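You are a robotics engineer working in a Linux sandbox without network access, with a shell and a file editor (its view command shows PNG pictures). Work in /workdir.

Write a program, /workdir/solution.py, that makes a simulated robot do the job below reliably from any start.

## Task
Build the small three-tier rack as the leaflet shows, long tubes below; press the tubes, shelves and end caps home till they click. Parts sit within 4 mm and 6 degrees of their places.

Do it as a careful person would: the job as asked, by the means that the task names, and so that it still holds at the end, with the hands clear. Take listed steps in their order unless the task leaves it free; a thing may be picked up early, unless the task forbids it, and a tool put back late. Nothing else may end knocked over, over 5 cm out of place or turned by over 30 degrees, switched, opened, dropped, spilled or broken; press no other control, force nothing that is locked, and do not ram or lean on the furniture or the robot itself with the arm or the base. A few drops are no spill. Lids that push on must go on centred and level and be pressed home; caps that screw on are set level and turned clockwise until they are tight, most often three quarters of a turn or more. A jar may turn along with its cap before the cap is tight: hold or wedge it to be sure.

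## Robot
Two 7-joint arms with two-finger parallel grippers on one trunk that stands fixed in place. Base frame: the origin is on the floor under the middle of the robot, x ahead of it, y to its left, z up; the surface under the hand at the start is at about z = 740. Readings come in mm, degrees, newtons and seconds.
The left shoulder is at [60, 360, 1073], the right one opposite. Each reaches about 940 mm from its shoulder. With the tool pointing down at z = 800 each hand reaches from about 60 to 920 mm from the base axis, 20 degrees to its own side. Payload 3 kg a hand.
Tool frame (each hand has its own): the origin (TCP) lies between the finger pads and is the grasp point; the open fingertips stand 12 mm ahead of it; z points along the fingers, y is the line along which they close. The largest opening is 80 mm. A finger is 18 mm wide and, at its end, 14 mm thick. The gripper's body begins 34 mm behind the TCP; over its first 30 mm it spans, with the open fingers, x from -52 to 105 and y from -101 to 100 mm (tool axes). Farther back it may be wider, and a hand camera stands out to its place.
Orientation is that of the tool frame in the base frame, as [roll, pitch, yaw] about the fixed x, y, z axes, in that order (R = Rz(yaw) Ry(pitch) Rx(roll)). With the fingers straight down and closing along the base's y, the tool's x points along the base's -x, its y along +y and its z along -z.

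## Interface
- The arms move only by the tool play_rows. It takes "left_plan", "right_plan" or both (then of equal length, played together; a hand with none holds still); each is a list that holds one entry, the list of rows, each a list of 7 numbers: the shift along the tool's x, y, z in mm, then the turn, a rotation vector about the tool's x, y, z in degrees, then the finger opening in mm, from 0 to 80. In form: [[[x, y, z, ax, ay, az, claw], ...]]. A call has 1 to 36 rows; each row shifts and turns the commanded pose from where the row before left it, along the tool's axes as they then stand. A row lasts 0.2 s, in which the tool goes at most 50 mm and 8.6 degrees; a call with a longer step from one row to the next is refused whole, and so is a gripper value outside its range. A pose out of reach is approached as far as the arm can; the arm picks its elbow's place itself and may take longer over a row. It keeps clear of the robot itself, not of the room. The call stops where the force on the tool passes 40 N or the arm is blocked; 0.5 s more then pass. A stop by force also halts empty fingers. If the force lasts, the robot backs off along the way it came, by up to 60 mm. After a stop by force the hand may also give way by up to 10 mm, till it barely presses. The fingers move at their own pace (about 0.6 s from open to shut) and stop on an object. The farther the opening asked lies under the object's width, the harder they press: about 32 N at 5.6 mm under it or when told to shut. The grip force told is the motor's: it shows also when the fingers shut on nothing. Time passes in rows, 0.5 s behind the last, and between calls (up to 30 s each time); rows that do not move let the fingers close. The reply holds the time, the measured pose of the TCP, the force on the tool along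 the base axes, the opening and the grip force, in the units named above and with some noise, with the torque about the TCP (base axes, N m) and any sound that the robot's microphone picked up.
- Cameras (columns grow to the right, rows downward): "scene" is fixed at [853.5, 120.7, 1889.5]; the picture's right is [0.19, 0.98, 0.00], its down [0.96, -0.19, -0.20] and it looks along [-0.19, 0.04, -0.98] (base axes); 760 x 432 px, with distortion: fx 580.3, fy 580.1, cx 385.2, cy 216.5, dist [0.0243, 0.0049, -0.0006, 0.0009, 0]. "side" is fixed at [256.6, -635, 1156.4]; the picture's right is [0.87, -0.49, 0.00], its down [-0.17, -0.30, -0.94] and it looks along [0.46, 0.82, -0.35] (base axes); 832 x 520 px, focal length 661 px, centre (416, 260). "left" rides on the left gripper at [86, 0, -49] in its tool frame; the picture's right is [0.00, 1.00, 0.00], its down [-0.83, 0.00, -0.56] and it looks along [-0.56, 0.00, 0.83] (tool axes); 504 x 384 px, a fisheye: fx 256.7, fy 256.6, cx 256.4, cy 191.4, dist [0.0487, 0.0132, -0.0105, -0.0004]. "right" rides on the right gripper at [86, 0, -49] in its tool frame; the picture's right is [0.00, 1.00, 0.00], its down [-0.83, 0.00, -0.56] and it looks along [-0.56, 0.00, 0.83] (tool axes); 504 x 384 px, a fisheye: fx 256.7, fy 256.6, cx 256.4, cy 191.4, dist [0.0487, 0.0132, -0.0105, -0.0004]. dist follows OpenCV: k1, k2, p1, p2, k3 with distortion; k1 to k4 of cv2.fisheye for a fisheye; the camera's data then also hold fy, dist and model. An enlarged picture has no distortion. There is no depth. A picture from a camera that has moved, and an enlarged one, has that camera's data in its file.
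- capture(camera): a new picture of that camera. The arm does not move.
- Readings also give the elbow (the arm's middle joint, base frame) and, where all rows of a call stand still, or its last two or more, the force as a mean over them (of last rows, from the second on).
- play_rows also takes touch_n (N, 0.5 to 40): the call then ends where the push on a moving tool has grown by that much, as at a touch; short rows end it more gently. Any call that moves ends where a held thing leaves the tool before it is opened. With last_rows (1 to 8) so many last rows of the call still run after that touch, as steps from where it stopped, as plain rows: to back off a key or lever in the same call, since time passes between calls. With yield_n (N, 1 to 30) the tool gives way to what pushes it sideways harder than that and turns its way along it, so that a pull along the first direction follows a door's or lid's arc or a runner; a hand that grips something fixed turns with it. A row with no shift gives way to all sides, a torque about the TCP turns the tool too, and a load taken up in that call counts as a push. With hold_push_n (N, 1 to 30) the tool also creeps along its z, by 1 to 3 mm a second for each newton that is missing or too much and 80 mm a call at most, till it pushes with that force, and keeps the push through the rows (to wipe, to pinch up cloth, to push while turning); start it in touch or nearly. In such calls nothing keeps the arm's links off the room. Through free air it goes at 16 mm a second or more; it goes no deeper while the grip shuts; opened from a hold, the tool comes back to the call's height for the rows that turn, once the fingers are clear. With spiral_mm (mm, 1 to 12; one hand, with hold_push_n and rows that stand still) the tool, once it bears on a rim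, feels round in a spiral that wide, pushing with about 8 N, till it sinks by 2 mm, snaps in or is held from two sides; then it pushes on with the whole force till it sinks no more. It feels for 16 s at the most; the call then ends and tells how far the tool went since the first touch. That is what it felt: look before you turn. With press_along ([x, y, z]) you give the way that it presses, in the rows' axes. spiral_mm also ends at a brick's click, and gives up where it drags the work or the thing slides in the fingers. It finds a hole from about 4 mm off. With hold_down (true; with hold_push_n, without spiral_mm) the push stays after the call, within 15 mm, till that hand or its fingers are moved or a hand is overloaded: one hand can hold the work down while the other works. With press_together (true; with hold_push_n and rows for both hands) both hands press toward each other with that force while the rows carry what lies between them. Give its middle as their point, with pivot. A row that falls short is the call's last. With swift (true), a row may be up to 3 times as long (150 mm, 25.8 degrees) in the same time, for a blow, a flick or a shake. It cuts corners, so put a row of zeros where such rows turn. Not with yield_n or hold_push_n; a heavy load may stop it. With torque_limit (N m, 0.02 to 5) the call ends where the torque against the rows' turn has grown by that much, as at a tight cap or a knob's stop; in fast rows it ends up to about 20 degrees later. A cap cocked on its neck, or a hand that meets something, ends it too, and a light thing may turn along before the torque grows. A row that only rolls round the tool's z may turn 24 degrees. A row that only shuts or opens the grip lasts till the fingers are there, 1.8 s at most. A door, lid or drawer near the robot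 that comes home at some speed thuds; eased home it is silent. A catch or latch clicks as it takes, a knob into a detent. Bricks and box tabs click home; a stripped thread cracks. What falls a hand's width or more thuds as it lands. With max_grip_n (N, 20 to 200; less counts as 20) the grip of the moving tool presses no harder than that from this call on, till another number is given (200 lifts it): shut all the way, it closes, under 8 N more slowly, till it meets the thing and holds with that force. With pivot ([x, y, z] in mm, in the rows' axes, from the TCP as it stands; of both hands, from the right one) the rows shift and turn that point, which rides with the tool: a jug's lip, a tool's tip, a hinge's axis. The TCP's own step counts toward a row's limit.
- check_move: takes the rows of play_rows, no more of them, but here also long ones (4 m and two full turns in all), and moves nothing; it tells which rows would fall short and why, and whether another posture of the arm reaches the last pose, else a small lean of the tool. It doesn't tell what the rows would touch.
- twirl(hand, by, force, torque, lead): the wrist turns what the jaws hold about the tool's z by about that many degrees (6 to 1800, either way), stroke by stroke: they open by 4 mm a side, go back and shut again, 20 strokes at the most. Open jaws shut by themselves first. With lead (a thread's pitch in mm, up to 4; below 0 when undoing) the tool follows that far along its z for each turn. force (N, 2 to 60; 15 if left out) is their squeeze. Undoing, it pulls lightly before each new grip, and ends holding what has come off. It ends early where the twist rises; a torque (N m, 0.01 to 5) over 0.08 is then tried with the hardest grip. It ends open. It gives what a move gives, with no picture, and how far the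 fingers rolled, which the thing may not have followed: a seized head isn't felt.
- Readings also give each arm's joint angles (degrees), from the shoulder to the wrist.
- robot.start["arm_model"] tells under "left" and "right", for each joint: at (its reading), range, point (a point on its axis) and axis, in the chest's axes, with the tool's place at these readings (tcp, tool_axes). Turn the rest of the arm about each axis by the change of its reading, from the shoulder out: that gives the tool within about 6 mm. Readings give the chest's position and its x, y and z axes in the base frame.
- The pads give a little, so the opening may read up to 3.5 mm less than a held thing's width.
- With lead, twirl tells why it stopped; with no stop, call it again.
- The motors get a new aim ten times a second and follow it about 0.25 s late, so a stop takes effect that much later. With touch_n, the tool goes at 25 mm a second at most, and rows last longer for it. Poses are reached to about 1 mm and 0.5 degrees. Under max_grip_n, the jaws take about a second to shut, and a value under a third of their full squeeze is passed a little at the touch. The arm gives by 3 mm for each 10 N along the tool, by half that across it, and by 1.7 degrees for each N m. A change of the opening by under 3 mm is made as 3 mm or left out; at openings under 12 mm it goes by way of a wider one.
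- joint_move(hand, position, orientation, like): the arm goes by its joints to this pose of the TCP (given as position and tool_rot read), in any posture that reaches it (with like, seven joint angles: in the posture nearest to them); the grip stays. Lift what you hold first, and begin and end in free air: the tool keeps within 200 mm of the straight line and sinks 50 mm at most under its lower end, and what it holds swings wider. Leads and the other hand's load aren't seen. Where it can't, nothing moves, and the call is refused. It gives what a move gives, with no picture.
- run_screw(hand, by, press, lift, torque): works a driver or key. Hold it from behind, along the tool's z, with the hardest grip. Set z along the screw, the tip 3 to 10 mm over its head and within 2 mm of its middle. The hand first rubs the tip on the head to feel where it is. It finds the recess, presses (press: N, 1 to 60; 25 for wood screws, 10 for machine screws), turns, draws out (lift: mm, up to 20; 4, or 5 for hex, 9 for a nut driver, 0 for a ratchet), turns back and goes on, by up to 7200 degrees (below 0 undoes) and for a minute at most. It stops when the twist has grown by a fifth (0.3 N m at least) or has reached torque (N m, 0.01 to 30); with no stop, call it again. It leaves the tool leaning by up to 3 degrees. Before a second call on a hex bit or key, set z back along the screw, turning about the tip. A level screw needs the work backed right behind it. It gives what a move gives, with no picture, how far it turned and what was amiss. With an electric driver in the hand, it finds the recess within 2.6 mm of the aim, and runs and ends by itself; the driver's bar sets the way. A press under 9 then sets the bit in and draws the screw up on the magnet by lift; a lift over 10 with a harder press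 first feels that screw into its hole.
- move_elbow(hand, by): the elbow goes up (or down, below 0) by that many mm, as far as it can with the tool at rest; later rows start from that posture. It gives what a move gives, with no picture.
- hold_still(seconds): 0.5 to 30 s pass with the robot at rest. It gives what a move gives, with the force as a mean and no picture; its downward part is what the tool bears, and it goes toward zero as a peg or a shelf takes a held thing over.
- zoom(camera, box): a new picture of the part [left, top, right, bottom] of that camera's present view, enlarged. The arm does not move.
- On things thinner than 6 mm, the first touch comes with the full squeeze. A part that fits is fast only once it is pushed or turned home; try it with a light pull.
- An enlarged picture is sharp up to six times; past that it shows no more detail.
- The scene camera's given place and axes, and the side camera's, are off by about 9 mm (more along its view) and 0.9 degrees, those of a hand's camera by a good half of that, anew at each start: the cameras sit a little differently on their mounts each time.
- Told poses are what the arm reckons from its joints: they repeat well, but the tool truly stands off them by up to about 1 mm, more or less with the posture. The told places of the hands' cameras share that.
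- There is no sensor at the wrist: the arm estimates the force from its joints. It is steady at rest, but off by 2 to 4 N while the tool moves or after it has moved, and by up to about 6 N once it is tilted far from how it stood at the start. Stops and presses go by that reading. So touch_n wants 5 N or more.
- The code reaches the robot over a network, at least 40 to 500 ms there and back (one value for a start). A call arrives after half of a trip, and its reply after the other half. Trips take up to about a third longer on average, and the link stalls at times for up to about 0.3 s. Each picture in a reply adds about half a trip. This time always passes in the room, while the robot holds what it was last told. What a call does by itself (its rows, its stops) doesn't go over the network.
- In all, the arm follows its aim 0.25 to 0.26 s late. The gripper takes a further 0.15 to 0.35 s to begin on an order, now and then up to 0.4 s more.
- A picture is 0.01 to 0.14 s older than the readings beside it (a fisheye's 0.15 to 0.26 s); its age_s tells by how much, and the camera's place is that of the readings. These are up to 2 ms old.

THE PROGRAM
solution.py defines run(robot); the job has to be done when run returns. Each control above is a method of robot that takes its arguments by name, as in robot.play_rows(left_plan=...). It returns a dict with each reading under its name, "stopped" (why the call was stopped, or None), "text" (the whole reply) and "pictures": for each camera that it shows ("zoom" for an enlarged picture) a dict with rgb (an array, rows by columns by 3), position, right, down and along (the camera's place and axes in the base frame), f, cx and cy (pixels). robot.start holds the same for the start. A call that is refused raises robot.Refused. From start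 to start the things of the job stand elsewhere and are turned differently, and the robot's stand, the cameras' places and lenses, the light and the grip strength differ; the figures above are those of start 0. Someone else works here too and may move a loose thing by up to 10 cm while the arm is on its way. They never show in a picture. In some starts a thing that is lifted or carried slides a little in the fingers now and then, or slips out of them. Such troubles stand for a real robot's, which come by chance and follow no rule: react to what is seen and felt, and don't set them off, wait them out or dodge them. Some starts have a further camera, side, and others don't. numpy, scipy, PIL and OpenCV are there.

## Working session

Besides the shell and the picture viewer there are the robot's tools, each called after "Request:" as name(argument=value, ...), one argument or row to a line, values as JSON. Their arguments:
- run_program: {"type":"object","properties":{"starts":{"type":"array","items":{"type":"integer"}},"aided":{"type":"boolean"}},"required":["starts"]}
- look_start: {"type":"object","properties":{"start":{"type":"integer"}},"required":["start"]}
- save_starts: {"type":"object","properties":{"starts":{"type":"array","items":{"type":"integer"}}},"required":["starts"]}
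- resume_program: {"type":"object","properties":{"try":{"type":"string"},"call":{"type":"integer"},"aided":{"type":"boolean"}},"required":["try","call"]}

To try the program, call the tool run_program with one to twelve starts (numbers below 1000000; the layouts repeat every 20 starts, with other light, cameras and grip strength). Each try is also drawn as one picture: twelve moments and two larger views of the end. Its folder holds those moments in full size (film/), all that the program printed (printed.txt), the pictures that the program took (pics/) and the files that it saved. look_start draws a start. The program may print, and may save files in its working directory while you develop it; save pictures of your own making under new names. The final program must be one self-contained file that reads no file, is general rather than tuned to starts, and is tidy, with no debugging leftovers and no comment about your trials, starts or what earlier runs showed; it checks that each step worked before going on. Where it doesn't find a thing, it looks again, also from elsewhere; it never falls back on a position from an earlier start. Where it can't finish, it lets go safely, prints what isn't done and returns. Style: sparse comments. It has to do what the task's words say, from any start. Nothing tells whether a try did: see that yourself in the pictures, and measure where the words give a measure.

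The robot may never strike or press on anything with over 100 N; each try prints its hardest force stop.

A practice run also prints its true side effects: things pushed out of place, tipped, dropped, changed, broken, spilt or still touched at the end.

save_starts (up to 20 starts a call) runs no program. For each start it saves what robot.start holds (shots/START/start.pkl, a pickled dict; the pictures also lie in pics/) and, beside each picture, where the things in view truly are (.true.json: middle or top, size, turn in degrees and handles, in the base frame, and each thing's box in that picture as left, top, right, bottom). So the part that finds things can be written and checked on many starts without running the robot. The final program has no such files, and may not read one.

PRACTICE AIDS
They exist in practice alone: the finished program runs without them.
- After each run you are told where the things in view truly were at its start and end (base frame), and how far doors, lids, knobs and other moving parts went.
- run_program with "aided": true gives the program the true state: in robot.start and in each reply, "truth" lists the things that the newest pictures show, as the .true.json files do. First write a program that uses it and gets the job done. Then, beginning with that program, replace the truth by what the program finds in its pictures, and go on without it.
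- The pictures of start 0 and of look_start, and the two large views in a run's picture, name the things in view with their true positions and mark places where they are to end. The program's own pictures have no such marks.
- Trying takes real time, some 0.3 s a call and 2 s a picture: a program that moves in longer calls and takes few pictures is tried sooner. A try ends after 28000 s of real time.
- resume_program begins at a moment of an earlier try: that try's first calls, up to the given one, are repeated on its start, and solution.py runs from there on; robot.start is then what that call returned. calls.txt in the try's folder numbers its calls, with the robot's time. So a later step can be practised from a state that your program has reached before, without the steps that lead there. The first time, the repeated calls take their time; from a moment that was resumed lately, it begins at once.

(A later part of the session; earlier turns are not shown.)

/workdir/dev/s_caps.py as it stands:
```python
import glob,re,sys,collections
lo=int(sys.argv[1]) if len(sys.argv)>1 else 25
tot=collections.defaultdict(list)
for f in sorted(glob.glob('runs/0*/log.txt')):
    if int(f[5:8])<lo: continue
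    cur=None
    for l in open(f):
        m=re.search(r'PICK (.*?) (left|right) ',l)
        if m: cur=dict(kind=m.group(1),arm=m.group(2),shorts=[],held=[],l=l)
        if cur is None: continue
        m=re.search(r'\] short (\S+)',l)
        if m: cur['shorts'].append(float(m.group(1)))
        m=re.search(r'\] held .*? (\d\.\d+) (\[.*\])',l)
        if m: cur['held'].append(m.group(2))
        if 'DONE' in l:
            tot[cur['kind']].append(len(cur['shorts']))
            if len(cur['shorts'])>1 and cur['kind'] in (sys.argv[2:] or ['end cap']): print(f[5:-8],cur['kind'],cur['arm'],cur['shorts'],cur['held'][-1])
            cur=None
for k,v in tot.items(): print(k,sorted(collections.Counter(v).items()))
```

Request:
run_program(
  starts=[140,141,142,143,144,145,146,147],
  aided=true,
)

```text
start 140: the program ran to its end; ended at 1025 s after 431 calls; force stops 2, the hardest at 40 N; side effects: none; picture: runs/042_start140/film.png
truly, at the start (base frame, mm): black rack shelf middle [721.0, 151.0, 759.0], turned -2.0 degrees; stiff side panel middle [493.0, -151.0, 766.0], turned -4.0 degrees; stiff side panel middle [591.0, -214.0, 766.0], turned -118.0 degrees; stiff side panel middle [682.0, -14.0, 766.0], turned -25.0 degrees; stiff side panel middle [645.0, -144.0, 766.0], turned 96.0 degrees; long rack tube middle [832.0, 13.0, 807.0], turned -85.0 degrees; long rack tube middle [836.0, -35.0, 807.0], turned -85.0 degrees; long rack tube middle [840.0, -83.0, 807.0], turned -85.0 degrees; long rack tube middle [843.0, -130.0, 807.0], turned -85.0 degrees; blue rack shelf middle [792.0, 552.0, 759.0], turned -85.0 degrees; short rack tube middle [784.0, 9.0, 790.0], turned -85.0 degrees; short rack tube middle [788.0, -39.0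, 790.0], turned -85.0 degrees; short rack tube middle [792.0, -86.0, 790.0], turned -85.0 degrees; short rack tube middle [796.0, -134.0, 790.0], turned -85.0 degrees; red rack shelf middle [577.0, 608.0, 759.0], turned 128.0 degrees; end cap middle [553.0, 343.0, 750.0], turned 179.0 degrees
truly, at the end (base frame, mm): black rack shelf middle [526.0, 54.0, 759.0], turned -90.0 degrees; stiff side panel middle [526.0, -51.0, 939.0], turned -90.0 degrees; stiff side panel middle [526.0, 159.0, 804.0], turned -91.0 degrees; stiff side panel middle [527.0, 159.0, 939.0], turned 90.0 degrees; stiff side panel middle [526.0, -51.0, 804.0], turned 90.0 degrees; long rack tube middle [579.0, 159.0, 827.0], turned -80.0 degrees; long rack tube middle [474.0, -51.0, 827.0], turned -70.0 degrees; long rack tube middle [578.0, -51.0, 827.0], turned -90.0 degrees; long rack tube middle [475.0, 159.0, 827.0], turned -74.0 degrees; blue rack shelf middle [526.0, 54.0, 894.0], turned -90.0 degrees; short rack tube middle [579.0, 159.0, 944.0], turned -71.0 degrees; short rack tube middle [474.0, -51.0, 944.0], turned -141.0 degrees; short rack tube middle [578.0, -51.0, 944.0], turned -100.0 degrees; short rack tube middle [475.0, 159.0, 944.0], turned -91.0 degrees; red rack shelf middle [526.0, 54.0, 994.0], turned 90.0 degrees; end cap middle [475.0, 159.0, 1018.0], turned 144.0 degrees
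Trouble: the fingers met something over the red shelf
The rack is built.

start 141: the program ran to its end; ended at 943 s after 474 calls; force stops 0; side effects: none; picture: runs/042_start141/film.png
truly, at the start (base frame, mm): black rack shelf middle [806.0, 125.0, 759.0], turned -89.0 degrees; stiff side panel middle [674.0, 12.0, 766.0], turned -12.0 degrees; stiff side panel middle [661.0, -174.0, 766.0], turned 100.0 degrees; stiff side panel middle [670.0, -294.0, 766.0], turned -179.0 degrees; stiff side panel middle [548.0, -213.0, 766.0], turned -3.0 degrees; long rack tube middle [850.0, -60.0, 807.0], turned -95.0 degrees; long rack tube middle [846.0, -107.0, 807.0], turned -95.0 degrees; long rack tube middle [842.0, -155.0, 807.0], turned -95.0 degrees; long rack tube middle [838.0, -203.0, 807.0], turned -95.0 degrees; blue rack shelf middle [835.0, 408.0, 759.0], turned -91.0 degrees; short rack tube middle [803.0, -55.0, 790.0], turned -95.0 degrees; short rack tube middle [799.0, -103.0, 790.0], turned -95.0 degrees; short rack tube middle [794.0, -151.0, 790.0], turned -95.0 degrees; short rack tube middle [790.0, -199.0, 790.0], turned -95.0 degrees; red rack shelf middle [632.0, 321.0, 759.0], turned 93.0 degrees; end cap middle [710.0, 155.0, 750.0], turned 119.0 degrees
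truly, at the end (base frame, mm): black rack shelf middle [601.0, -97.0, 759.0], turned -91.0 degrees; stiff side panel middle [601.0, -202.0, 804.0], turned -91.0 degrees; stiff side panel middle [600.0, -202.0, 939.0], turned 90.0 degrees; stiff side panel middle [602.0, 9.0, 804.0], turned 89.0 degrees; stiff side panel middle [602.0, 9.0, 939.0], turned 90.0 degrees; long rack tube middle [548.0, -201.0, 827.0], turned -91.0 degrees; long rack tube middle [550.0, 9.0, 827.0], turned -80.0 degrees; long rack tube middle [652.0, -202.0, 827.0], turned -120.0 degrees; long rack tube middle [654.0, 8.0, 827.0], turned -101.0 degrees; blue rack shelf middle [601.0, -97.0, 894.0], turned 90.0 degrees; short rack tube middle [548.0, -201.0, 944.0], turned -150.0 degrees; short rack tube middle [550.0, 8.0, 944.0], turned -101.0 degrees; short rack tube middle [652.0, -202.0, 944.0], turned -132.0 degrees; short rack tube middle [654.0, 8.0, 944.0], turned -112.0 degrees; red rack shelf middle [601.0, -97.0, 994.0], turned 90.0 degrees; end cap middle [654.0, 8.0, 1018.0], turned 108.0 degrees
Trouble: the end cap isn't where it was
The rack is built.

start 142: the program ran to its end; ended at 1246 s after 606 calls; force stops 1, the hardest at 40 N; side effects: none; picture: runs/042_start142/film.png
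truly, at the start (base frame, mm): black rack shelf middle [681.0, 141.0, 759.0], turned 106.0 degrees; stiff side panel middle [505.0, -24.0, 766.0], turned 73.0 degrees; stiff side panel middle [591.0, -80.0, 766.0], turned -179.0 degrees; stiff side panel middle [453.0, -177.0, 766.0], turned 2.0 degrees; stiff side panel middle [516.0, -174.0, 766.0], turned -161.0 degrees; long rack tube middle [695.0, -39.0, 807.0], turned -77.0 degrees; long rack tube middle [706.0, -86.0, 807.0], turned -77.0 degrees; long rack tube middle [717.0, -133.0, 807.0], turned -77.0 degrees; long rack tube middle [728.0, -180.0, 807.0], turned -77.0 degrees; blue rack shelf middle [657.0, 468.0, 759.0], turned 32.0 degrees; short rack tube middle [648.0, -50.0, 790.0], turned -77.0 degrees; short rack tube middle [659.0, -97.0, 790.0], turned -77.0 degrees; short rack tube middle [670.0, -144.0, 790.0], turned -77.0 degrees; short rack tube middle [681.0, -190.0, 790.0], turned -77.0 degrees; red rack shelf middle [441.0, 539.0, 759.0], turned -96.0 degrees; end cap middle [470.0, 327.0, 750.0], turned 82.0 degrees
truly, at the end (base frame, mm): black rack shelf middle [490.0, 35.0, 759.0], turned 74.0 degrees; stiff side panel middle [519.0, 136.0, 939.0], turned 74.0 degrees; stiff side panel middle [519.0, 136.0, 804.0], turned -106.0 degrees; stiff side panel middle [461.0, -66.0, 939.0], turned -105.0 degrees; stiff side panel middle [461.0, -67.0, 804.0], turned 74.0 degrees; long rack tube middle [569.0, 122.0, 827.0], turned -64.0 degrees; long rack tube middle [469.0, 150.0, 827.0], turned -65.0 degrees; long rack tube middle [512.0, -80.0, 827.0], turned -117.0 degrees; long rack tube middle [412.0, -52.0, 827.0], turned -55.0 degrees; blue rack shelf middle [490.0, 35.0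, 894.0], turned 74.0 degrees; short rack tube middle [569.0, 122.0, 944.0], turned -45.0 degrees; short rack tube middle [469.0, 150.0, 944.0], turned -25.0 degrees; short rack tube middle [512.0, -80.0, 944.0], turned -106.0 degrees; short rack tube middle [411.0, -52.0, 944.0], turned -56.0 degrees; red rack shelf middle [490.0, 35.0, 994.0], turned -106.0 degrees; end cap middle [412.0, -52.0, 1018.0], turned 36.0 degrees
Trouble: the end cap isn't where it was
Trouble: the left arm was stopped: stopped in row 1 (left hand): the force on the tool passed its limit at 40 N (the readings are from after the stop); the commanded pose is now the measured one
Not found yet: end cap
Not found yet: end cap
Not found yet: end cap
Trouble: no end cap that can be placed
The rack is built.

start 143: the program ran to its end; ended at 896 s after 419 calls; force stops 0; side effects: none; picture: runs/042_start143/film.png
truly, at the start (base frame, mm): black rack shelf middle [725.0, 192.0, 759.0], turned -93.0 degrees; stiff side panel middle [667.0, -3.0, 766.0], turned 79.0 degrees; stiff side panel middle [547.0, -166.0, 766.0], turned -95.0 degrees; stiff side panel middle [550.0, -246.0, 766.0], turned -112.0 degrees; stiff side panel middle [504.0, -54.0, 766.0], turned 128.0 degrees; long rack tube middle [835.0, -56.0, 807.0], turned -93.0 degrees; long rack tube middle [832.0, -104.0, 807.0], turned -93.0 degrees; long rack tube middle [830.0, -152.0, 807.0], turned -93.0 degrees; long rack tube middle [828.0, -200.0, 807.0], turned -93.0 degrees; blue rack shelf middle [854.0, 524.0, 759.0], turned -1.0 degrees; short rack tube middle [787.0, -54.0, 790.0], turned -93.0 degrees; short rack tube middle [784.0, -102.0, 790.0], turned -93.0 degrees; short rack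 tube middle [782.0, -149.0, 790.0], turned -93.0 degrees; short rack tube middle [780.0, -197.0, 790.0], turned -93.0 degrees; red rack shelf middle [594.0, 524.0, 759.0], turned -113.0 degrees; end cap middle [746.0, 401.0, 750.0], turned -19.0 degrees
truly, at the end (base frame, mm): black rack shelf middle [566.0, 0.0, 759.0], turned -91.0 degrees; stiff side panel middle [567.0, 105.0, 804.0], turned 88.0 degrees; stiff side panel middle [568.0, 105.0, 939.0], turned -91.0 degrees; stiff side panel middle [564.0, -106.0, 804.0], turned -91.0 degrees; stiff side panel middle [564.0, -104.0, 939.0], turned 89.0 degrees; long rack tube middle [513.0, -104.0, 827.0], turned -80.0 degrees; long rack tube middle [617.0, -106.0, 827.0], turned -110.0 degrees; long rack tube middle [516.0, 106.0, 827.0], turned -90.0 degrees; long rack tube middle [620.0, 104.0, 827.0], turned -90.0 degrees; blue rack shelf middle [566.0, 0.0, 894.0], turned -91.0 degrees; short rack tube middle [513.0, -104.0, 944.0], turned -91.0 degrees; short rack tube middle [617.0, -106.0, 944.0], turned -121.0 degrees; short rack tube middle [516.0, 106.0, 944.0], turned -103.0 degrees; short rack tube middle [620.0, 104.0, 944.0], turned -101.0 degrees; red rack shelf middle [566.0, 0.0, 994.0], turned -91.0 degrees; end cap middle [620.0, 104.0, 1018.0], turned -39.0 degrees
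The rack is built.

start 144: the program ran to its end; ended at 1126 s after 558 calls; force stops 0; side effects: none; picture: runs/042_start144/film.png
truly, at the start (base frame, mm): black rack shelf middle [638.0, 318.0, 759.0], turned 40.0 degrees; stiff side panel middle [435.0, 267.0, 766.0], turned 176.0 degrees; stiff side panel middle [527.0, -38.0, 766.0], turned 108.0 degrees; stiff side panel middle [763.0, -127.0, 766.0], turned 78.0 degrees; stiff side panel middle [508.0, 92.0, 766.0], turned 131.0 degrees; long rack tube middle [738.0, 88.0, 807.0], turned -97.0 degrees; long rack tube middle [732.0, 40.0, 807.0], turned -97.0 degrees; long rack tube middle [726.0, -8.0, 807.0], turned -97.0 degrees; long rack tube middle [720.0, -55.0, 807.0], turned -97.0 degrees; blue rack shelf middle [765.0, 582.0, 759.0], turned -132.0 degrees; short rack tube middle [690.0, 94.0, 790.0], turned -97.0 degrees; short rack tube middle [684.0, 46.0, 790.0], turned -97.0 degrees; short rack tube middle [678.0, -2.0, 790.0], turned -97.0 degrees; short rack tube middle [672.0, -49.0, 790.0], turned -97.0 degrees; red rack shelf middle [537.0, 613.0, 759.0], turned 90.0 degrees; end cap middle [440.0, 443.0, 750.0], turned -111.0 degrees
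truly, at the end (base frame, mm): black rack shelf middle [492.0, 39.0, 759.0], turned 91.0 degrees; stiff side panel middle [491.0, 144.0, 804.0], turned -89.0 degrees; stiff side panel middle [492.0, -66.0, 939.0], turned 91.0 degrees; stiff side panel middle [493.0, -65.0, 804.0], turned 91.0 degrees; stiff side panel middle [491.0, 143.0, 939.0], turned 90.0 degrees; long rack tube middle [439.0, 143.0, 827.0], turned -109.0 degrees; long rack tube middle [543.0, 145.0, 827.0], turned -59.0 degrees; long rack tube middle [441.0, -67.0, 827.0], turned -99.0 degrees; long rack tube middle [545.0, -65.0, 827.0], turned -109.0 degrees; blue rack shelf middle [492.0, 39.0, 894.0], turned -89.0 degrees; short rack tube middle [441.0, -67.0, 944.0], turned -121.0 degrees; short rack tube middle [545.0, -66.0, 944.0], turned -140.0 degrees; short rack tube middle [543.0, 144.0, 944.0], turned -59.0 degrees; short rack tube middle [439.0, 143.0, 944.0], turned -82.0 degrees; red rack shelf middle [492.0, 39.0, 994.0], turned 91.0 degrees; end cap middle [543.0, 144.0, 1018.0], turned -140.0 degrees
Trouble: the fingers met something over the black shelf
Trouble: the side panel left the fingers
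Trouble: the red shelf left the fingers
The rack is built.

start 145: the program ran to its end; ended at 889 s after 445 calls; force stops 0; side effects: none; picture: runs/042_start145/film.png
truly, at the start (base frame, mm): black rack shelf middle [634.0, 155.0, 759.0], turned 96.0 degrees; stiff side panel middle [563.0, -101.0, 766.0], turned 99.0 degrees; stiff side panel middle [576.0, -207.0, 766.0], turned 99.0 degrees; stiff side panel middle [545.0, -317.0, 766.0], turned -118.0 degrees; stiff side panel middle [530.0, -254.0, 766.0], turned -90.0 degrees; long rack tube middle [775.0, -120.0, 807.0], turned -91.0 degrees; long rack tube middle [775.0, -168.0, 807.0], turned -91.0 degrees; long rack tube middle [774.0, -216.0, 807.0], turned -91.0 degrees; long rack tube middle [774.0, -264.0, 807.0], turned -91.0 degrees; blue rack shelf middle [726.0, 444.0, 759.0], turned 68.0 degrees; short rack tube middle [727.0, -120.0, 790.0], turned -91.0 degrees; short rack tube middle [727.0, -168.0, 790.0], turned -91.0 degrees; short rack tube middle [726.0, -216.0, 790.0], turned -91.0 degrees; short rack tube middle [726.0, -264.0, 790.0], turned -91.0 degrees; red rack shelf middle [539.0, 511.0, 759.0], turned -89.0 degrees; end cap middle [474.0, 343.0, 750.0], turned 68.0 degrees
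truly, at the end (base frame, mm): black rack shelf middle [542.0, -16.0, 759.0], turned -106.0 degrees; stiff side panel middle [571.0, 85.0, 939.0], turned 74.0 degrees; stiff side panel middle [571.0, 84.0, 804.0], turned 74.0 degrees; stiff side panel middle [513.0, -116.0, 939.0], turned -106.0 degrees; stiff side panel middle [513.0, -117.0, 804.0], turned -106.0 degrees; long rack tube middle [521.0, 99.0, 827.0], turned -95.0 degrees; long rack tube middle [621.0, 71.0, 827.0], turned -107.0 degrees; long rack tube middle [564.0, -131.0, 827.0], turned -117.0 degrees; long rack tube middle [463.0, -103.0, 827.0], turned -66.0 degrees; blue rack shelf middle [542.0, -16.0, 894.0], turned 74.0 degrees; short rack tube middle [621.0, 71.0, 944.0], turned -107.0 degrees; short rack tube middle [521.0, 99.0, 944.0], turned -107.0 degrees; short rack tube middle [563.0, -131.0, 944.0], turned -117.0 degrees; short rack tube middle [463.0, -103.0, 944.0], turned -66.0 degrees; red rack shelf middle [542.0, -16.0, 994.0], turned -106.0 degrees; end cap middle [521.0, 99.0, 1018.0], turned 32.0 degrees
Trouble: the end cap left the fingers
The rack is built.

start 146: the program ran to its end; ended at 2154 s after 1286 calls; force stops 0; side effects: none; picture: runs/042_start146/film.png
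truly, at the start (base frame, mm): black rack shelf middle [740.0, 322.0, 759.0], turned -80.0 degrees; stiff side panel middle [564.0, 40.0, 766.0], turned 158.0 degrees; stiff side panel middle [579.0, -170.0, 766.0], turned 78.0 degrees; stiff side panel middle [679.0, 43.0, 766.0], turned 170.0 degrees; stiff side panel middle [478.0, -76.0, 766.0], turned 1.0 degrees; long rack tube middle [789.0, 24.0, 807.0], turned -90.0 degrees; long rack tube middle [789.0, -24.0, 807.0], turned -90.0 degrees; long rack tube middle [789.0, -72.0, 807.0], turned -90.0 degrees; long rack tube middle [789.0, -120.0, 807.0], turned -90.0 degrees; blue rack shelf middle [747.0, 606.0, 759.0], turned 169.0 degrees; short rack tube middle [741.0, 24.0, 790.0], turned -90.0 degrees; short rack tube middle [741.0, -24.0, 790.0], turned -90.0 degrees; short rack tube middle [741.0, -72.0, 790.0], turned -90.0 degrees; short rack tube middle [741.0, -120.0, 790.0], turned -90.0 degrees; red rack shelf middle [541.0, 536.0, 759.0], turned -91.0 degrees; end cap middle [507.0, 262.0, 750.0], turned -94.0 degrees
truly, at the end (base frame, mm): black rack shelf middle [548.0, -52.0, 759.0], turned 90.0 degrees; stiff side panel middle [548.0, 54.0, 804.0], turned -90.0 degrees; stiff side panel middle [547.0, -158.0, 804.0], turned 90.0 degrees; stiff side panel middle [743.0, 290.0, 766.0], turned -149.0 degrees; stiff side panel middle [707.0, 488.0, 766.0], turned 90.0 degrees; long rack tube middle [600.0, 53.0, 827.0], turned -81.0 degrees; long rack tube middle [496.0, 53.0, 827.0], turned -90.0 degrees; long rack tube middle [496.0, -157.0, 827.0], turned -99.0 degrees; long rack tube middle [600.0, -157.0, 827.0], turned -120.0 degrees; blue rack shelf middle [548.0, -52.0, 894.0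], turned 90.0 degrees; short rack tube middle [599.0, 53.0, 944.0], turned -59.0 degrees; short rack tube middle [495.0, 53.0, 944.0], turned -90.0 degrees; short rack tube middle [683.0, -31.0, 785.0], turned -88.0 degrees; short rack tube middle [600.0, -157.0, 944.0], turned -79.0 degrees; red rack shelf middle [541.0, 536.0, 759.0], turned -91.0 degrees; end cap middle [507.0, 262.0, 750.0], turned -94.0 degrees
Trouble: the blue shelf left the fingers
Trouble: the short tube left the fingers
Not found yet: short tube
Not found yet: short tube
Not found yet: short tube
Trouble: no short tube that can be placed
Not found yet: short tube
Not found yet: short tube
Not found yet: short tube
Not found yet: short tube
Not found yet: short tube
Not found yet: short tube
Not found yet: short tube
Not found yet: short tube
Not found yet: short tube
Trouble: no short tube that can be placed
Not found yet: short tube
Not found yet: short tube
Not found yet: short tube
Trouble: no short tube that can be placed
Not found yet: short tube
Not found yet: short tube
Not found yet: short tube
Trouble: no short tube that can be placed
Not found yet: short tube
Not found yet: short tube
Not found yet: short tube
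Trouble: no short tube that can be placed
Not found yet: short tube
Not found yet: short tube
Not found yet: short tube
Trouble: no short tube that can be placed
Stopped: too many troubles. Not fitted: short tube, side panel, side panel, red shelf, end cap, end cap, end cap, end cap

start 147: the program ran to its end; ended at 902 s after 448 calls; force stops 0; side effects: none; picture: runs/042_start147/film.png
truly, at the start (base frame, mm): black rack shelf middle [607.0, 149.0, 759.0], turned -90.0 degrees; stiff side panel middle [428.0, -16.0, 766.0], turned 94.0 degrees; stiff side panel middle [483.0, -171.0, 766.0], turned 64.0 degrees; stiff side panel middle [517.0, -314.0, 766.0], turned -86.0 degrees; stiff side panel middle [377.0, -297.0, 766.0], turned 120.0 degrees; long rack tube middle [664.0, -106.0, 807.0], turned -102.0 degrees; long rack tube middle [654.0, -153.0, 807.0], turned -102.0 degrees; long rack tube middle [644.0, -199.0, 807.0], turned -102.0 degrees; long rack tube middle [634.0, -246.0, 807.0], turned -102.0 degrees; blue rack shelf middle [582.0, 404.0, 759.0], turned -13.0 degrees; short rack tube middle [617.0, -96.0, 790.0], turned -102.0 degrees; short rack tube middle [607.0, -142.0, 790.0], turned -102.0 degrees; short rack tube middle [597.0, -189.0, 790.0], turned -102.0 degrees; short rack tube middle [587.0, -236.0, 790.0], turned -102.0 degrees; red rack shelf middle [377.0, 475.0, 759.0], turned 89.0 degrees; end cap middle [416.0, 272.0, 750.0], turned -6.0 degrees
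truly, at the end (base frame, mm): black rack shelf middle [468.0, 37.0, 759.0], turned -134.0 degrees; stiff side panel middle [541.0, 113.0, 804.0], turned 46.0 degrees; stiff side panel middle [395.0, -39.0, 804.0], turned 46.0 degrees; stiff side panel middle [394.0, -38.0, 939.0], turned -134.0 degrees; stiff side panel middle [540.0, 112.0, 939.0], turned 46.0 degrees; long rack tube middle [578.0, 76.0, 827.0], turned -105.0 degrees; long rack tube middle [503.0, 148.0, 827.0], turned -75.0 degrees; long rack tube middle [432.0, -75.0, 827.0], turned -105.0 degrees; long rack tube middle [357.0, -3.0, 827.0], turned -34.0 degrees; blue rack shelf middle [468.0, 37.0, 894.0], turned -134.0 degrees; short rack tube middle [578.0, 76.0, 944.0], turned -105.0 degrees; short rack tube middle [503.0, 148.0, 944.0], turned -64.0 degrees; short rack tube middle [432.0, -75.0, 944.0], turned -105.0 degrees; short rack tube middle [357.0, -3.0, 944.0], turned -45.0 degrees; red rack shelf middle [468.0, 37.0, 994.0], turned 46.0 degrees; end cap middle [357.0, -3.0, 1018.0], turned -49.0 degrees
The rack is built.
```

```bash
cd /workdir; python3 dev/s_caps.py 42 "end cap" "long tube" "short tube" "blue shelf" "red shelf" "side panel"| cut -c1-150; for s in 140 142 144 146; do echo == $s; grep -v "pic o" runs/042_start$s/log.txt | grep -v straight | grep -m2 -B9 -A3 "TROUBLE" | cut -c1-230; done
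```

```text
042_start141 red shelf left [12.52, 13.41, 0.49] [ 0.31  0.55 -0.18  0.13 -0.09 -0.02]
long tube [(1, 32)]
side panel [(1, 30)]
blue shelf [(1, 8)]
short tube [(1, 31)]
red shelf [(1, 6), (3, 1)]
end cap [(1, 28)]
== 140
[744|673]    true T[0.  0.6 0.9] tilt 0/0.2 dyaw 0
[744|674] rack 0.77 [526.75  53.72 875.21] 89.71 [ 0.81 -1.42  0.21]
[744|674] align [ 0.68 -0.73 85.87  0.23  0.08 -0.19]
[752|680] short -0.43 [1.4 1.  2.6] [-0.23  0.19  0.22]
[757|685] down 0.86 -0.63 T[-1.   1.   0.6] tilt 0/0.0 dyaw 1
[757|685] DONE side panel 5
[757|685] PICK red shelf left [577.98 607.85] 0.39 37.76 0.0  
[769|691] seen red shelf 0.85 [577.29 608.52 739.99] 127.73 [-0.69  0.67  0.  ] T[-0.3 -0.5  0. ] tilt 0/0.0 dyaw 0
[774|693]    .. left [640.7 526.  775.8] [  0.35   0.93 -11.81  -0.2    0.4    0.03] [-3.8 -0.3 14.3] 13.1 stopped in row 7 (left hand): the force on the tool changed by as much as was asked; the c {'stopped in row 7 (left hand)':
[774|693] TROUBLE the fingers met something over the red shelf
[819|718] rack 0.55 [526.26  54.52 875.03] 90.03 [-0.49  0.8   0.03]
[819|719] large red shelf 0.89 [0.7  0.26]
[819|721] large tube block 0.7 [0.96 0.52 0.57]
== 142
[102|230] site [454.   2.] 90.0 8.72 0 109.59
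[102|231] PICK side panel left [504.04 -24.67] 3.15 -17.36 0.0  ASIDE
[145|249] seen side panel 0.51 [506.66 -24.7  740.  ] 72.76 [ 2.62 -0.03  0.  ] T[-1.7  0.7  0. ] tilt 0/0.0 dyaw 0
[151|251] gripped 2.7 0.8
[159|260] held side panel 0.73 [ 0.75 -0.39  0.04  0.08 -0.18 -0.32]
[159|260]    true T[ 1.2  0.4 -0.2] tilt 0/0.2 dyaw -0
[164|263]    .. left [706.7 363.2 787. ] [-0.69  0.31 -1.18  0.18 -0.08 -0.37] [-0.3 -0.4  0.4] 2.7 stopped in row 9 (left hand): the force on the tool changed by as much as was asked; the c {'stopped in row 9 (left hand)': "the f
[167|266] PICK end cap right [464.67  69.77] 2.55 50.0 0.0  ASIDE
[179|273] seen end cap 0.16 [465.38  63.84 740.  ] 0.0 [ 0.71 -5.93  0.  ] -
[179|273] TROUBLE the end cap isn't where it was
[221|303] large red shelf 0.94 [0.78 0.27]
[221|304] large blue shelf 0.95 [0.74 0.32 0.3 ]
[221|305] large tube block 0.67 [0.92 0.5 ]
--
[789|725] held red shelf 0.73 [ 0.15  0.01  0.51  0.23 -0.05  0.02]
[789|725]    true T[ 0.2  0.  -0.6] tilt 0/0.1 dyaw -1
[789|725] level 0.06 1.39
[789|725] DONE red shelf 4
[801|734]    .. left [ 490.3   33.8 1012.1] [ -0.42  -1.01 -21.1    0.    -0.2    0.1 ] [0.7 1.8 1. ] 0.0 stopped in row 16 (left hand): the force on the tool changed by as much as was asked; the  {'heard': 'snap', 'stopped in row
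[801|734] pressed True 1.1 [0.7 1.8 1. ]
[802|735] PICK end cap left [526.27 362.28] 0.49 -0.2 0.0  
[808|738] seen end cap 0.86 [525.95 362.11 740.  ] 19.8 [-0.32 -0.18  0.  ] T[-56.  -35.1   0. ] tilt 0/0.0 dyaw 62
[813|740]    .. left [526.9 361.  756. ] [-0.2  -0.8  -0.51  0.1  -0.    0.  ] [ 0.6 -0.7  0.8] 22.8 stopped in row 1 (left hand): the force on the tool passed its limit at 40 N (the readings {'stopped in row 1 (left hand)': 'the 
[813|740] TROUBLE the left arm was stopped: stopped in row 1 (left hand): the force on the tool passed its limit at 40 N (the readings are from after the stop); the commanded pose is now the measured one
[852|775] rack 0.75 [490.47  34.95 975.21] 74.79 [0.6  0.14 0.21]
[852|776] large tube block 0.49 [0.96 0.62]
[852|777] tubes [0.2  0.15 0.19 0.19 0.18 0.22 0.17 0.2  0.19 0.2  0.22 0.24 0.13 0.19 0.19 0.23]
== 144
[169|269] seen side panel 0.82 [525.88 -38.64 740.  ] 108.05 [0.32 0.24 0.  ] T[1.1 0.6 0. ] tilt 0/0.0 dyaw -0
[175|272] gripped 2.4 0.0
[184|280]    .. left [639.2 608.7 851.3] [ 1.09 -0.61 -3.3   0.2  -0.3  -0.03] [ 0.5 -0.1  0.5] 2.4   
[186|281]    .. left [653.6 684.7 851.4] [ 1.43 -1.57 -3.41 -0.1  -0.2   0.35] [-0.8 -2.2 -2.1] 2.4   
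[188|286] held side panel 0.78 [ 0.27  0.29  0.5  -0.46 -0.28 -0.26]
[188|286]    true T[-1.3 -0.1 -0.2] tilt 1/0.8 dyaw 1
[195|291] PICK black shelf left [636.65 317.26] 0.3 -49.89 0.0  ASIDE
[203|297] seen black shelf 0.85 [636.63 317.48 740.05] 40.13 [-0.02  0.22  0.  ] T[ 1.4  0.5 -0. ] tilt 0/0.0 dyaw -0
[207|299]    .. left [716.5 384.9 776.3] [  0.07  -0.48 -12.25   0.1   -0.2    0.03] [-1.  -3.4 -0.6] 13.4 stopped in row 7 (left hand): the force on the tool changed by as much as was asked; the c {'stopped in row 7 (left hand)':
[207|299] TROUBLE the fingers met something over the black shelf
[244|326] large red shelf 0.97 [0.71 0.33 0.38]
[244|328] large blue shelf 0.95 [0.68 0.33 0.3 ]
[244|329] large tube block 0.71 [0.92 0.59 0.58]
--
[683|665] rack 0.7 [488.87  37.6  874.94] 90.78 [-0.39 -0.22 -0.06]
[683|665] align [ 0.81 -1.95 84.99 -0.37 -0.12 -0.69]
[690|671] short -0.51 [ 0.2  0.7 -0.2] [-0.04  0.16  0.04]
[694|674] down 0.73 0.19 T[ 1.6  0.9 -0.2] tilt 0/0.0 dyaw -0
[694|674] DONE side panel 6
[694|674] PICK side panel left [651.8 685.6] 2.63 90.31 0.0  
[702|679] seen side panel 0.79 [651.53 685.74 740.  ] -179.59 [-0.27  0.14  0.  ] T[0.5 1.3 0. ] tilt 0/0.0 dyaw 1
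[708|681] gripped 2.4 1.2
[715|687]    .. left [560.5 251.9 991.6] [-75.91  99.21  73.65  -0.41   0.18 -14.75] [-1.6 -0.6 -1.1] 0.0 stopped in row 28 (left hand): the held thing left the tool; the commanded pose is now the {'heard': 'thud', 'stopped in row
[715|687] TROUBLE the side panel left the fingers
[757|711] rack 0.79 [488.66  37.29 875.02] 90.59 [-0.21 -0.31  0.02]
[757|713] large red shelf 0.97 [0.69 0.31 0.22]
[757|714] large tube block 0.83 [0.97 0.56 0.58]
== 146
[401|462] rack 0.81 [542.5    2.38 739.95] -90.35 [-0.44 -0.42 -0.05]
[401|462] align [  0.08  -1.58 120.16  -0.07   0.22   0.4 ]
[408|468] short -0.34 [0.3 0.  1. ] [0.04 0.13 0.06]
[412|471] down 0.9 -0.97 T[0.5 0.5 1. ] tilt 0/0.0 dyaw 0
[412|471] DONE side panel 12
[412|471] PICK blue shelf left [745.47 604.28] 3.88 79.62 0.0  
[423|476] seen blue shelf 0.87 [747.17 605.9  740.06] 169.28 [1.7  1.62 0.  ] T[-0.2  0.1 -0.1] tilt 0/0.0 dyaw -0
[428|478] gripped 7.7 0.44
[429|479]    .. left [644.  625.4 797.2] [-0.02 -0.09 -0.7   0.   -0.   -0.  ] [-1.6 -1.6 -0.1] 0.0 stopped in row 3 (left hand): the held thing left the tool; the commanded pose is now the  {'stopped in row 3 (left hand)': 'the h
[429|479] TROUBLE the blue shelf left the fingers
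[457|494]    .. right [ 641.8  -90.7 1101.9] [-1.8 -0.7 -1.9 -0.1 -0.   0.4] [ 0.9 -0.5 -0.2] 29.4   
[463|500] rack 0.71 [542.09   1.49 739.98] -89.9 [-0.41 -0.89 -0.02]
[463|501] large red shelf 0.97 [0.65 0.27 0.28]
--
[532|557] short -0.05 [-1.5 -1.9 -0.3] [ 0.41 -0.23  0.19]
[535|560]    .. left [596.1 109.  965.8] [ -0.59   1.04 -11.59   0.    -0.2   -0.  ] [-3.2 -1.7 -1.6] 9.1 stopped in row 9 (left hand): the force on the tool changed by as much as was asked; the c {'heard': 'snap', 'stopped in row
[535|560] press True True [-3.2 -1.7 -1.6]
[535|560] DONE short tube 10
[537|563] PICK short tube right [738.94 -73.67] 1.37 50.19 0.0  
[540|564]    .. left [ 389.   388.7 1131.9] [ 1.  -1.3 -1.9 -0.3  0.  -0. ] [-3.1 -2.4 -0.1] 30.1   
[545|567] seen short tube 0.85 [739.91 -72.57 745.01] 90.19 [0.97 1.11 0.  ] T[ 1.1  0.6 -0. ] tilt 0/0.0 dyaw -0
[550|569] gripped 9.1 -1.91
[554|573]    .. right [658.2 -14.6 984.2] [ -14.19 -205.91   23.2     0.2     0.5     0.08] [1.5 0.6 0.9] 0.0 stopped in row 12 (right hand): the held thing left the tool; the commanded pose is now th {'heard': 'thud', 'stopped in
[554|573] TROUBLE the short tube left the fingers
[586|595] rack 0.67 [544.5    3.5  875.04] 90.3 [0.48 1.2  0.04]
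[586|597] large red shelf 0.98 [0.65 0.33 0.33]
[586|598] large tube block 0.77 [0.93 0.56 0.54]
```

View /workdir/runs/042_start146/film.png

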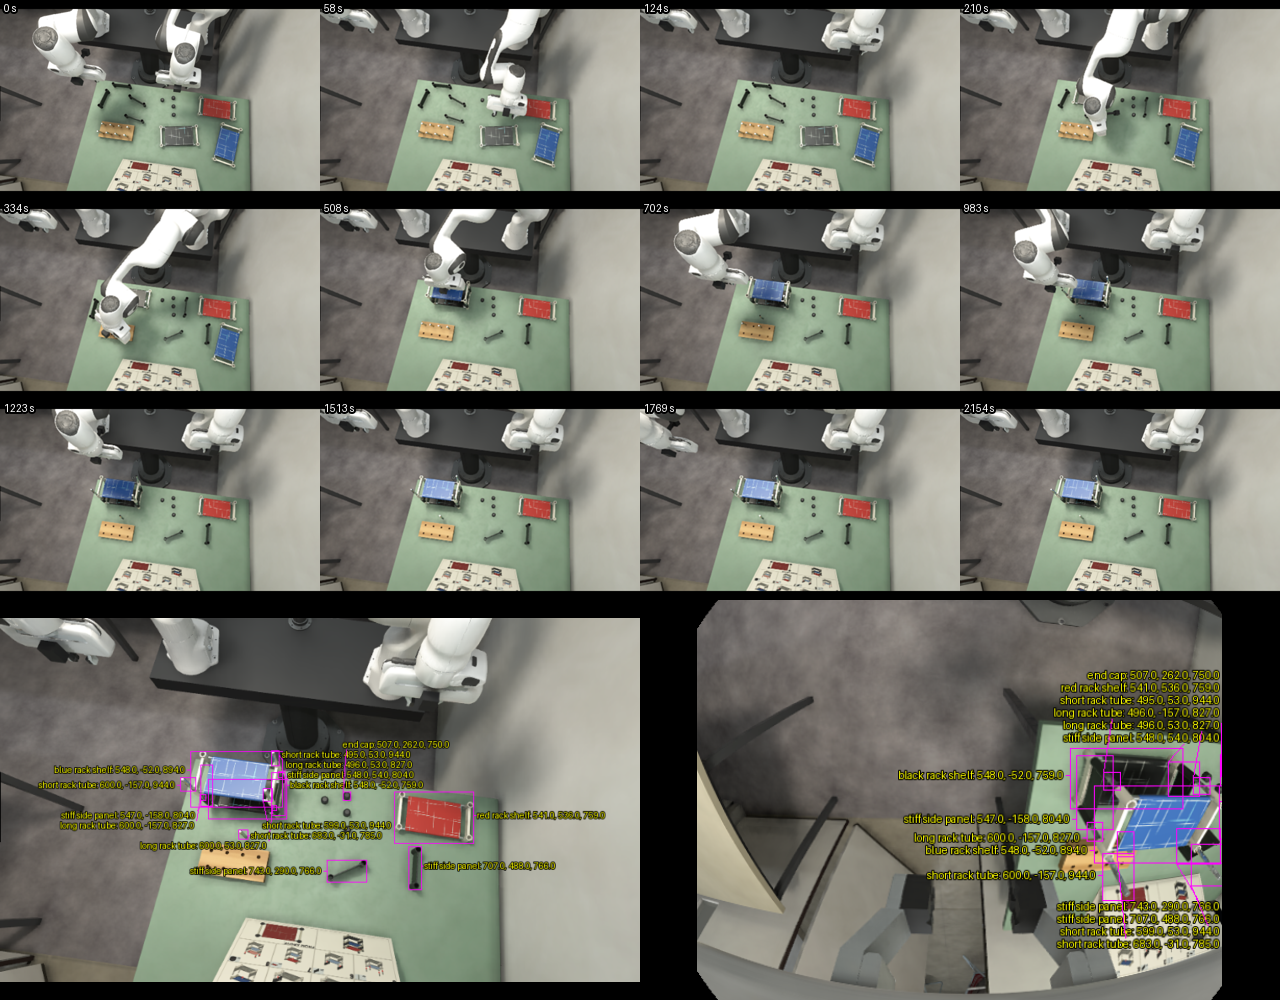

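```bash
cd /workdir; grep -c "met something over" runs/0[2-4]*/log.txt | grep -v ":0"; echo; grep -h "passed its limit" runs/0[3-4]*/log.txt | cut -c1-135; echo; grep -v "pic o" runs/042_start142/log.txt | grep -v straight | awk '/^\[813/{p=1} p' | grep -v "large\|tubes \|small \|spot\|WORLD" | cut -c1-170 | head -50
```

```text
runs/033_start104/log.txt:4
runs/033_start106/log.txt:1
runs/035_start108/log.txt:1
runs/036_start117/log.txt:4
runs/042_start140/log.txt:1
runs/042_start144/log.txt:1

[1287|1949]    .. left [495.5 648.9 922.5] [ 1.53 -0.77 -1.01 -0.1   0.3  -0.43] [ 0.1 -0.4 -0.7] 10.1 stopped in row 11 (left hand): t
[1287|1949] TROUBLE the left arm was stopped: stopped in row 11 (left hand): the force on the tool passed its limit at 40 N (the readin
[1633|2777]    .. left [558.3  62.1 770.4] [-2.02  0.95 -7.59 -0.2  -0.3  -0.  ] [0.6 1.2 1.3] 0.0 stopped in row 1 (left hand): the fo
[1633|2777] TROUBLE the left arm was stopped: stopped in row 1 (left hand): the force on the tool passed its limit at 40 N (the reading
[2636|3833]    .. left [565.7  56.5 770.2] [-2.4   1.16 -7.31 -0.1  -0.5  -0.  ] [0.2 0.7 3.4] 0.0 stopped in row 1 (left hand): the fo
[2636|3833] TROUBLE the left arm was stopped: stopped in row 1 (left hand): the force on the tool passed its limit at 40 N (the reading
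[669|1124]    .. left [634.5  13.5 770.4] [ 1.63  0.94 -7.4  -0.1   0.2  -0.  ] [ 0.  -2.4  5.2] 0.0 stopped in row 1 (left hand): the 
[669|1124] TROUBLE the left arm was stopped: stopped in row 1 (left hand): the force on the tool passed its limit at 40 N (the readings
[740|1216]    .. left [634.   12.5 770.1] [ 0.82  0.94 25.4  -0.1   0.1  -0.  ] [-0.1 -0.6  9.4] 0.0 stopped in row 2 (left hand): the 
[876|1371]    .. left [633.7  13.9 769.9] [ 0.87  0.85 25.91 -0.1   0.1   0.  ] [-2.5 -0.2  8.1] 0.0 stopped in row 2 (left hand): the 
[902|1062]    .. left [560.3 -17.6 910.9] [ -0.65  -0.99 -19.9    0.2   -0.2   -0.4 ] [ 0.4 -1.7  0.1] 9.9 stopped in row 17 (left hand
[1537|1862]    .. left [550.2 370.  775.2] [ -0.78   1.29 -11.13  -0.1    0.    -0.07] [-0.3 -2.1 -1.4] 13.1 stopped in row 7 (left han
[4264|5072]    .. left [682.6 249.2 752.1] [ 0.41 -0.06  0.    0.1  -0.2  -0.  ] [-0.4  0.1  1.5] 29.5 stopped in row 1 (left hand): th
[4264|5072] TROUBLE the left arm was stopped: stopped in row 1 (left hand): the force on the tool passed its limit at 40 N (the reading
[185|74]    .. right [ 512.8  -27.4 1190. ] [-45.25 -18.76  94.21  -0.87 -17.76  -0.31] [-0.2  1.9 -3.2] 41.4 stopped in row 4 (left ha
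[491|566]    .. left [542.1  -3.6 911.3] [ -0.93  -0.89 -20.3    0.1   -0.2    0.  ] [-0.2 -0.9  0. ] 0.6 stopped in row 15 (left hand)
[214|293]    .. left [526.  160.  763.5] [-0.27  0.48 -1.52  0.02 -0.19  0.18] [-0.5  2.   0.7] 7.6 stopped in row 9 (left hand): the f
[541|528]    .. left [527.   53.4 911.6] [ -2.35  -1.01 -20.6    0.2   -0.4   -0.1 ] [0.4 1.3 2.6] 9.9 stopped in row 15 (left hand): t
[813|740]    .. left [526.9 361.  756. ] [-0.2  -0.8  -0.51  0.1  -0.    0.  ] [ 0.6 -0.7  0.8] 22.8 stopped in row 1 (left hand): the 
[813|740] TROUBLE the left arm was stopped: stopped in row 1 (left hand): the force on the tool passed its limit at 40 N (the readings 

[813|740]    .. left [526.9 361.  756. ] [-0.2  -0.8  -0.51  0.1  -0.    0.  ] [ 0.6 -0.7  0.8] 22.8 stopped in row 1 (left hand): the force on the tool passed its limit 
[813|740] TROUBLE the left arm was stopped: stopped in row 1 (left hand): the force on the tool passed its limit at 40 N (the readings are from after the stop); the comma
[852|775] rack 0.75 [490.47  34.95 975.21] 74.79 [0.6  0.14 0.21]
[852|780] close left 72.19
[876|800] INSPECT end cap 0.08 [561.84 128.28] 180 -0.0 -
[876|800] close left 2.26
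[890|817] INSPECT end cap 0.04 [514.02 372.87] 134 -82.26 T[-44.  -45.9  -2.1] tilt 0/134.0 dyaw -16
[890|823] close left 2.26
[909|842] INSPECT end cap 0.23 [473.83 143.74] 90 -136.3 -
[950|880] rack 0.84 [489.99  34.97 975.27] 74.82 [-0.48  0.02  0.27]
[950|892] close left 2.26
[976|919] INSPECT end cap 0.26 [547.25 116.94] 90 120.21 -
[1022|962] rack 0.84 [489.99  34.97 975.27] 74.82 [-0.   -0.    0.27]
[1022|977] PICK end cap left [470.1  326.62] 0.73 0.0 0.0  
[1046|991]    .. left [470.9 327.4 845.8] [-0.8   0.78 -0.24  0.   -0.1   0.  ] [-0.3  0.4 -0.1] 41.8  {'heard': 'thud'} 
[1047|992] seen end cap 0.75 [471.   327.42 740.  ] 0.0 [0.9  0.79 0.  ] T[-1.  -0.4  0. ] tilt 0/0.0 dyaw 82
[1052|994] gripped 23.2 -0.8
[1065|1005] held end cap 0.7 [-0.05  0.28  0.41 -0.01  0.19 -0.  ]
[1065|1005]    true T[ 0.4 -0.4 -0. ] tilt 0/0.1 dyaw 82
[1065|1005] rack 0.71 [489.87  35.89 975.13] 75.25 [-0.12  0.92  0.13]
[1065|1005] align [ 0.2  -0.59 29.99  0.01  0.09 -0.65]
[1068|1009] short -0.21 [-0.2  0.4  0.9] [-0.04  0.01  0.09]
[1070|1012]    .. left [ 412.   -52.1 1022.8] [  0.12   0.28 -11.9   -0.    -0.1   -0.  ] [0.2 0.  0.6] 23.2 stopped in row 6 (left hand): the force on the tool changed b
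[1070|1012] press True True [0.2 0.  0.6]
[1070|1012] DONE end cap 3
[1073|1015] PICK end cap left [512.97 271.18] 1.16 -10.0 0.0  
[1079|1018] seen end cap 0.67 [513.84 271.94 740.  ] 0.0 [0.87 0.75 0.  ] -
[1084|1021] gripped 22.8 -0.3
[1093|1028] held end cap 0.77 [-0.61 -0.02  0.24  0.04  0.22  0.  ]
[1093|1028]    true -
[1093|1028] rack 0.85 [491.33  34.67 975.05] 75.0 [ 1.46 -1.22  0.05]
[1093|1028] align [-1.34  1.   29.96  0.2   0.19  0.3 ]
[1097|1030] short 0.66 [-0.4  0.9  1.1] [-0.05 -0.01  0.08]
[1099|1034]    .. left [ 568.8  122.7 1023.2] [ -0.68   0.15 -11.1    0.1    0.    -0.  ] [-0.6  0.3  1.9] 22.8 stopped in row 7 (left hand): the force on the tool change
[1099|1034] press True True [-0.6  0.3  1.9]
[1099|1034] DONE end cap 2
[1102|1037] PICK end cap left [425.75 219.55] 3.01 -60.0 0.0  
[1108|1040] seen end cap 0.9 [426.69 220.69 740.  ] 0.0 [0.94 1.14 0.  ] -
[1113|1042] gripped 23.2 0.7
[1122|1050] held end cap 0.71 [-0.51  0.09  0.43 -0.01  0.42  0.  ]
[1122|1050]    true -
[1122|1050] rack 0.68 [490.    35.64 975.16] 74.83 [-1.33  0.97  0.16]
[1122|1050] align [-0.03 -1.62 29.88  0.59  0.22  0.17]
[1125|1052] short 0.08 [-0.8  1.4  0.7] [-0.08 -0.04  0.13]
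[1127|1058]    .. left [ 468.8  150.3 1024.4] [ -0.7    0.33 -11.7   -0.    -0.3   -0.  ] [-1.1  1.5 -0.1] 23.2 stopped in row 6 (left hand): the force on the tool change
[1127|1058] press True True [-1.1  1.5 -0.1]
[1127|1058] DONE end cap 1
[1130|1060] TROUBLE no end cap that can be placed
[1168|1083] rack 0.82 [491.16  34.7  975.15] 74.57 [ 1.16 -0.94  0.15]
[1168|1088] close left 6.08
```

```bash
cd /workdir; grep -v "pic o" runs/042_start140/log.txt | grep -B5 -A2 "passed its limit" | cut -c1-170; grep -n "lookouts\|log(" src/c_map.py | cut -c1-200
```

```text
[192|275] seen black shelf 0.71 [720.95 151.51 740.06] -1.99 [-1.18  0.56  0.  ] T[ 0.1 -0.5 -0.1] tilt 0/0.0 dyaw -0
[199|279] gripped 7.6 -0.36
[205|286]    straight left [  -5.1   21.3   25.9  135.2  -20.5   26.9 -141.9] 2.0 [ 0.3  0.3 -0.3  0.2  0.   0. ]
[209|290] held black shelf 0.7 [-0.52 -0.52 -0.66  0.12 -0.19 -0.01]
[209|290]    true T[0.8 1.  0. ] tilt 0/0.3 dyaw 0
[214|293]    .. left [526.  160.  763.5] [-0.27  0.48 -1.52  0.02 -0.19  0.18] [-0.5  2.   0.7] 7.6 stopped in row 9 (left hand): the force on the tool passed its limit a
[218|296] PICK side panel left [682.32 -14.63] 5.02 -84.77 0.0 SLEEVE ASIDE
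[226|300] seen side panel 0.92 [682.24 -12.59 740.  ] 155.3 [-0.08  2.04  0.  ] T[-0.2 -1.4  0. ] tilt 0/0.0 dyaw -0
--
[527|516] short -0.32 [-1.8  1.1  3.5] [-0.03  0.06  0.15]
[527|519] held blue shelf 0.63 [-1.05  0.74 -0.23  0.14  0.13  0.02]
[527|519]    true T[-0.3 -1.5 -0.1] tilt 0/0.2 dyaw -0
[527|519] level 0.17 1.88
[527|519] DONE blue shelf 11
[541|528]    .. left [527.   53.4 911.6] [ -2.35  -1.01 -20.6    0.2   -0.4   -0.1 ] [0.4 1.3 2.6] 9.9 stopped in row 15 (left hand): the force on the tool passed its lim
[541|528] pressed True 0.6 [0.4 1.3 2.6]
[542|530] PICK short tube left [783.74   6.31] 2.45 -35.72 15.0  
80:        log = np.log(image + 10)
144:        log('large', kind.name, score.max(), [f[1] for f in found])
155:        log('tubes', np.array([[q for q, _ in row] for row in rows]).ravel())
178:            log('small', kind.name, lean, floor, guess.xy, yaw_of(T), score[cells(T[:3, 3])], quality)
```

```bash
cd /workdir; grep -v "pic o" runs/042_start142/log.txt | awk '/^\[1168/{p=1} p' | grep -v "large\|tubes \|spot" | cut -c1-170 | head -14; P=runs/042_start142; ls $P/pics | grep png | awk -F_ '$1>=425 && $1<=560' | tr '\n' ' '; grep -n " 80[0-9]\.\| 81[0-9]\.\| 104[0-9]\." $P/calls.txt | head -30
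```

```text
[1168|1083] rack 0.82 [491.16  34.7  975.15] 74.57 [ 1.16 -0.94  0.15]
[1168|1088] small end cap 0 0 [388. 389.] 0.0 0.89 0.99
[1168|1088] small end cap 0 0 [493. 167.] 0.0 0.64 0.25
[1168|1088] small end cap 0 0 [559. 146.] 0.0 0.39 0.16
[1168|1088] close left 6.08
[1185|1095]    straight left [-12.8 -44.9  16.7 166.2  13.4  58.   47.3] 1.1 [-0.22  0.39 -0.5  -0.    0.   -0.1 ]
[1188|1099] INSPECT end cap 0.89 [389.36 390.62] 0 0.0 -
[1188|1099] WORLD o100 [('tube ', 686, -116), ('end c', 389, 391)]
[1188|1100] PICK end cap left [389.36 390.62] 3.51 10.0 8.0  ASIDE
[1195|1103] seen end cap 0.87 [389.35 390.65 740.  ] 0.0 [-0.01  0.03  0.  ] -
[1201|1105] gripped 23.2 -0.34
[1206|1109] held end cap 0.69 [-0.69 -0.18  0.17  0.05  0.01  0.  ]
[1206|1109]    true -
[1213|1113] PICK end cap left [490.47 361.53] 0.83 -0.32 0.0  
433_left.png 436_left.png 439_left.png 442_left.png 447_right.png 450_right.png 453_right.png 457_right.png 462_zoom.png 466_zoom.png 471_zoom.png 474_zoom.png 477_zoom.png 480_zoom.png 483_left.png 486_left.png 489_left.png 492_left.png 497_right.png 500_right.png 503_right.png 507_right.png 511_zoom.png 514_zoom.png 519_left.png 522_left.png 525_left.png 529_left.png 535_right.png 538_right.png 541_right.png 544_right.png 549_zoom.png 557_zoom.png 374:374 800.7 s play_rows
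375:375 802.1 s play_rows
376:376 806.8 s play_rows
377:377 808.1 s play_rows
378:378 808.4 s zoom
379:379 810.0 s play_rows
380:380 811.9 s play_rows
381:381 813.2 s play_rows
382:382 814.1 s play_rows
383:383 815.7 s play_rows
384:384 818.3 s play_rows
385:385 819.8 s joint_move
495:495 1042.3 s play_rows
496:496 1045.6 s play_rows
497:497 1047.0 s play_rows
498:498 1047.2 s zoom
499:499 1048.6 s play_rows
```

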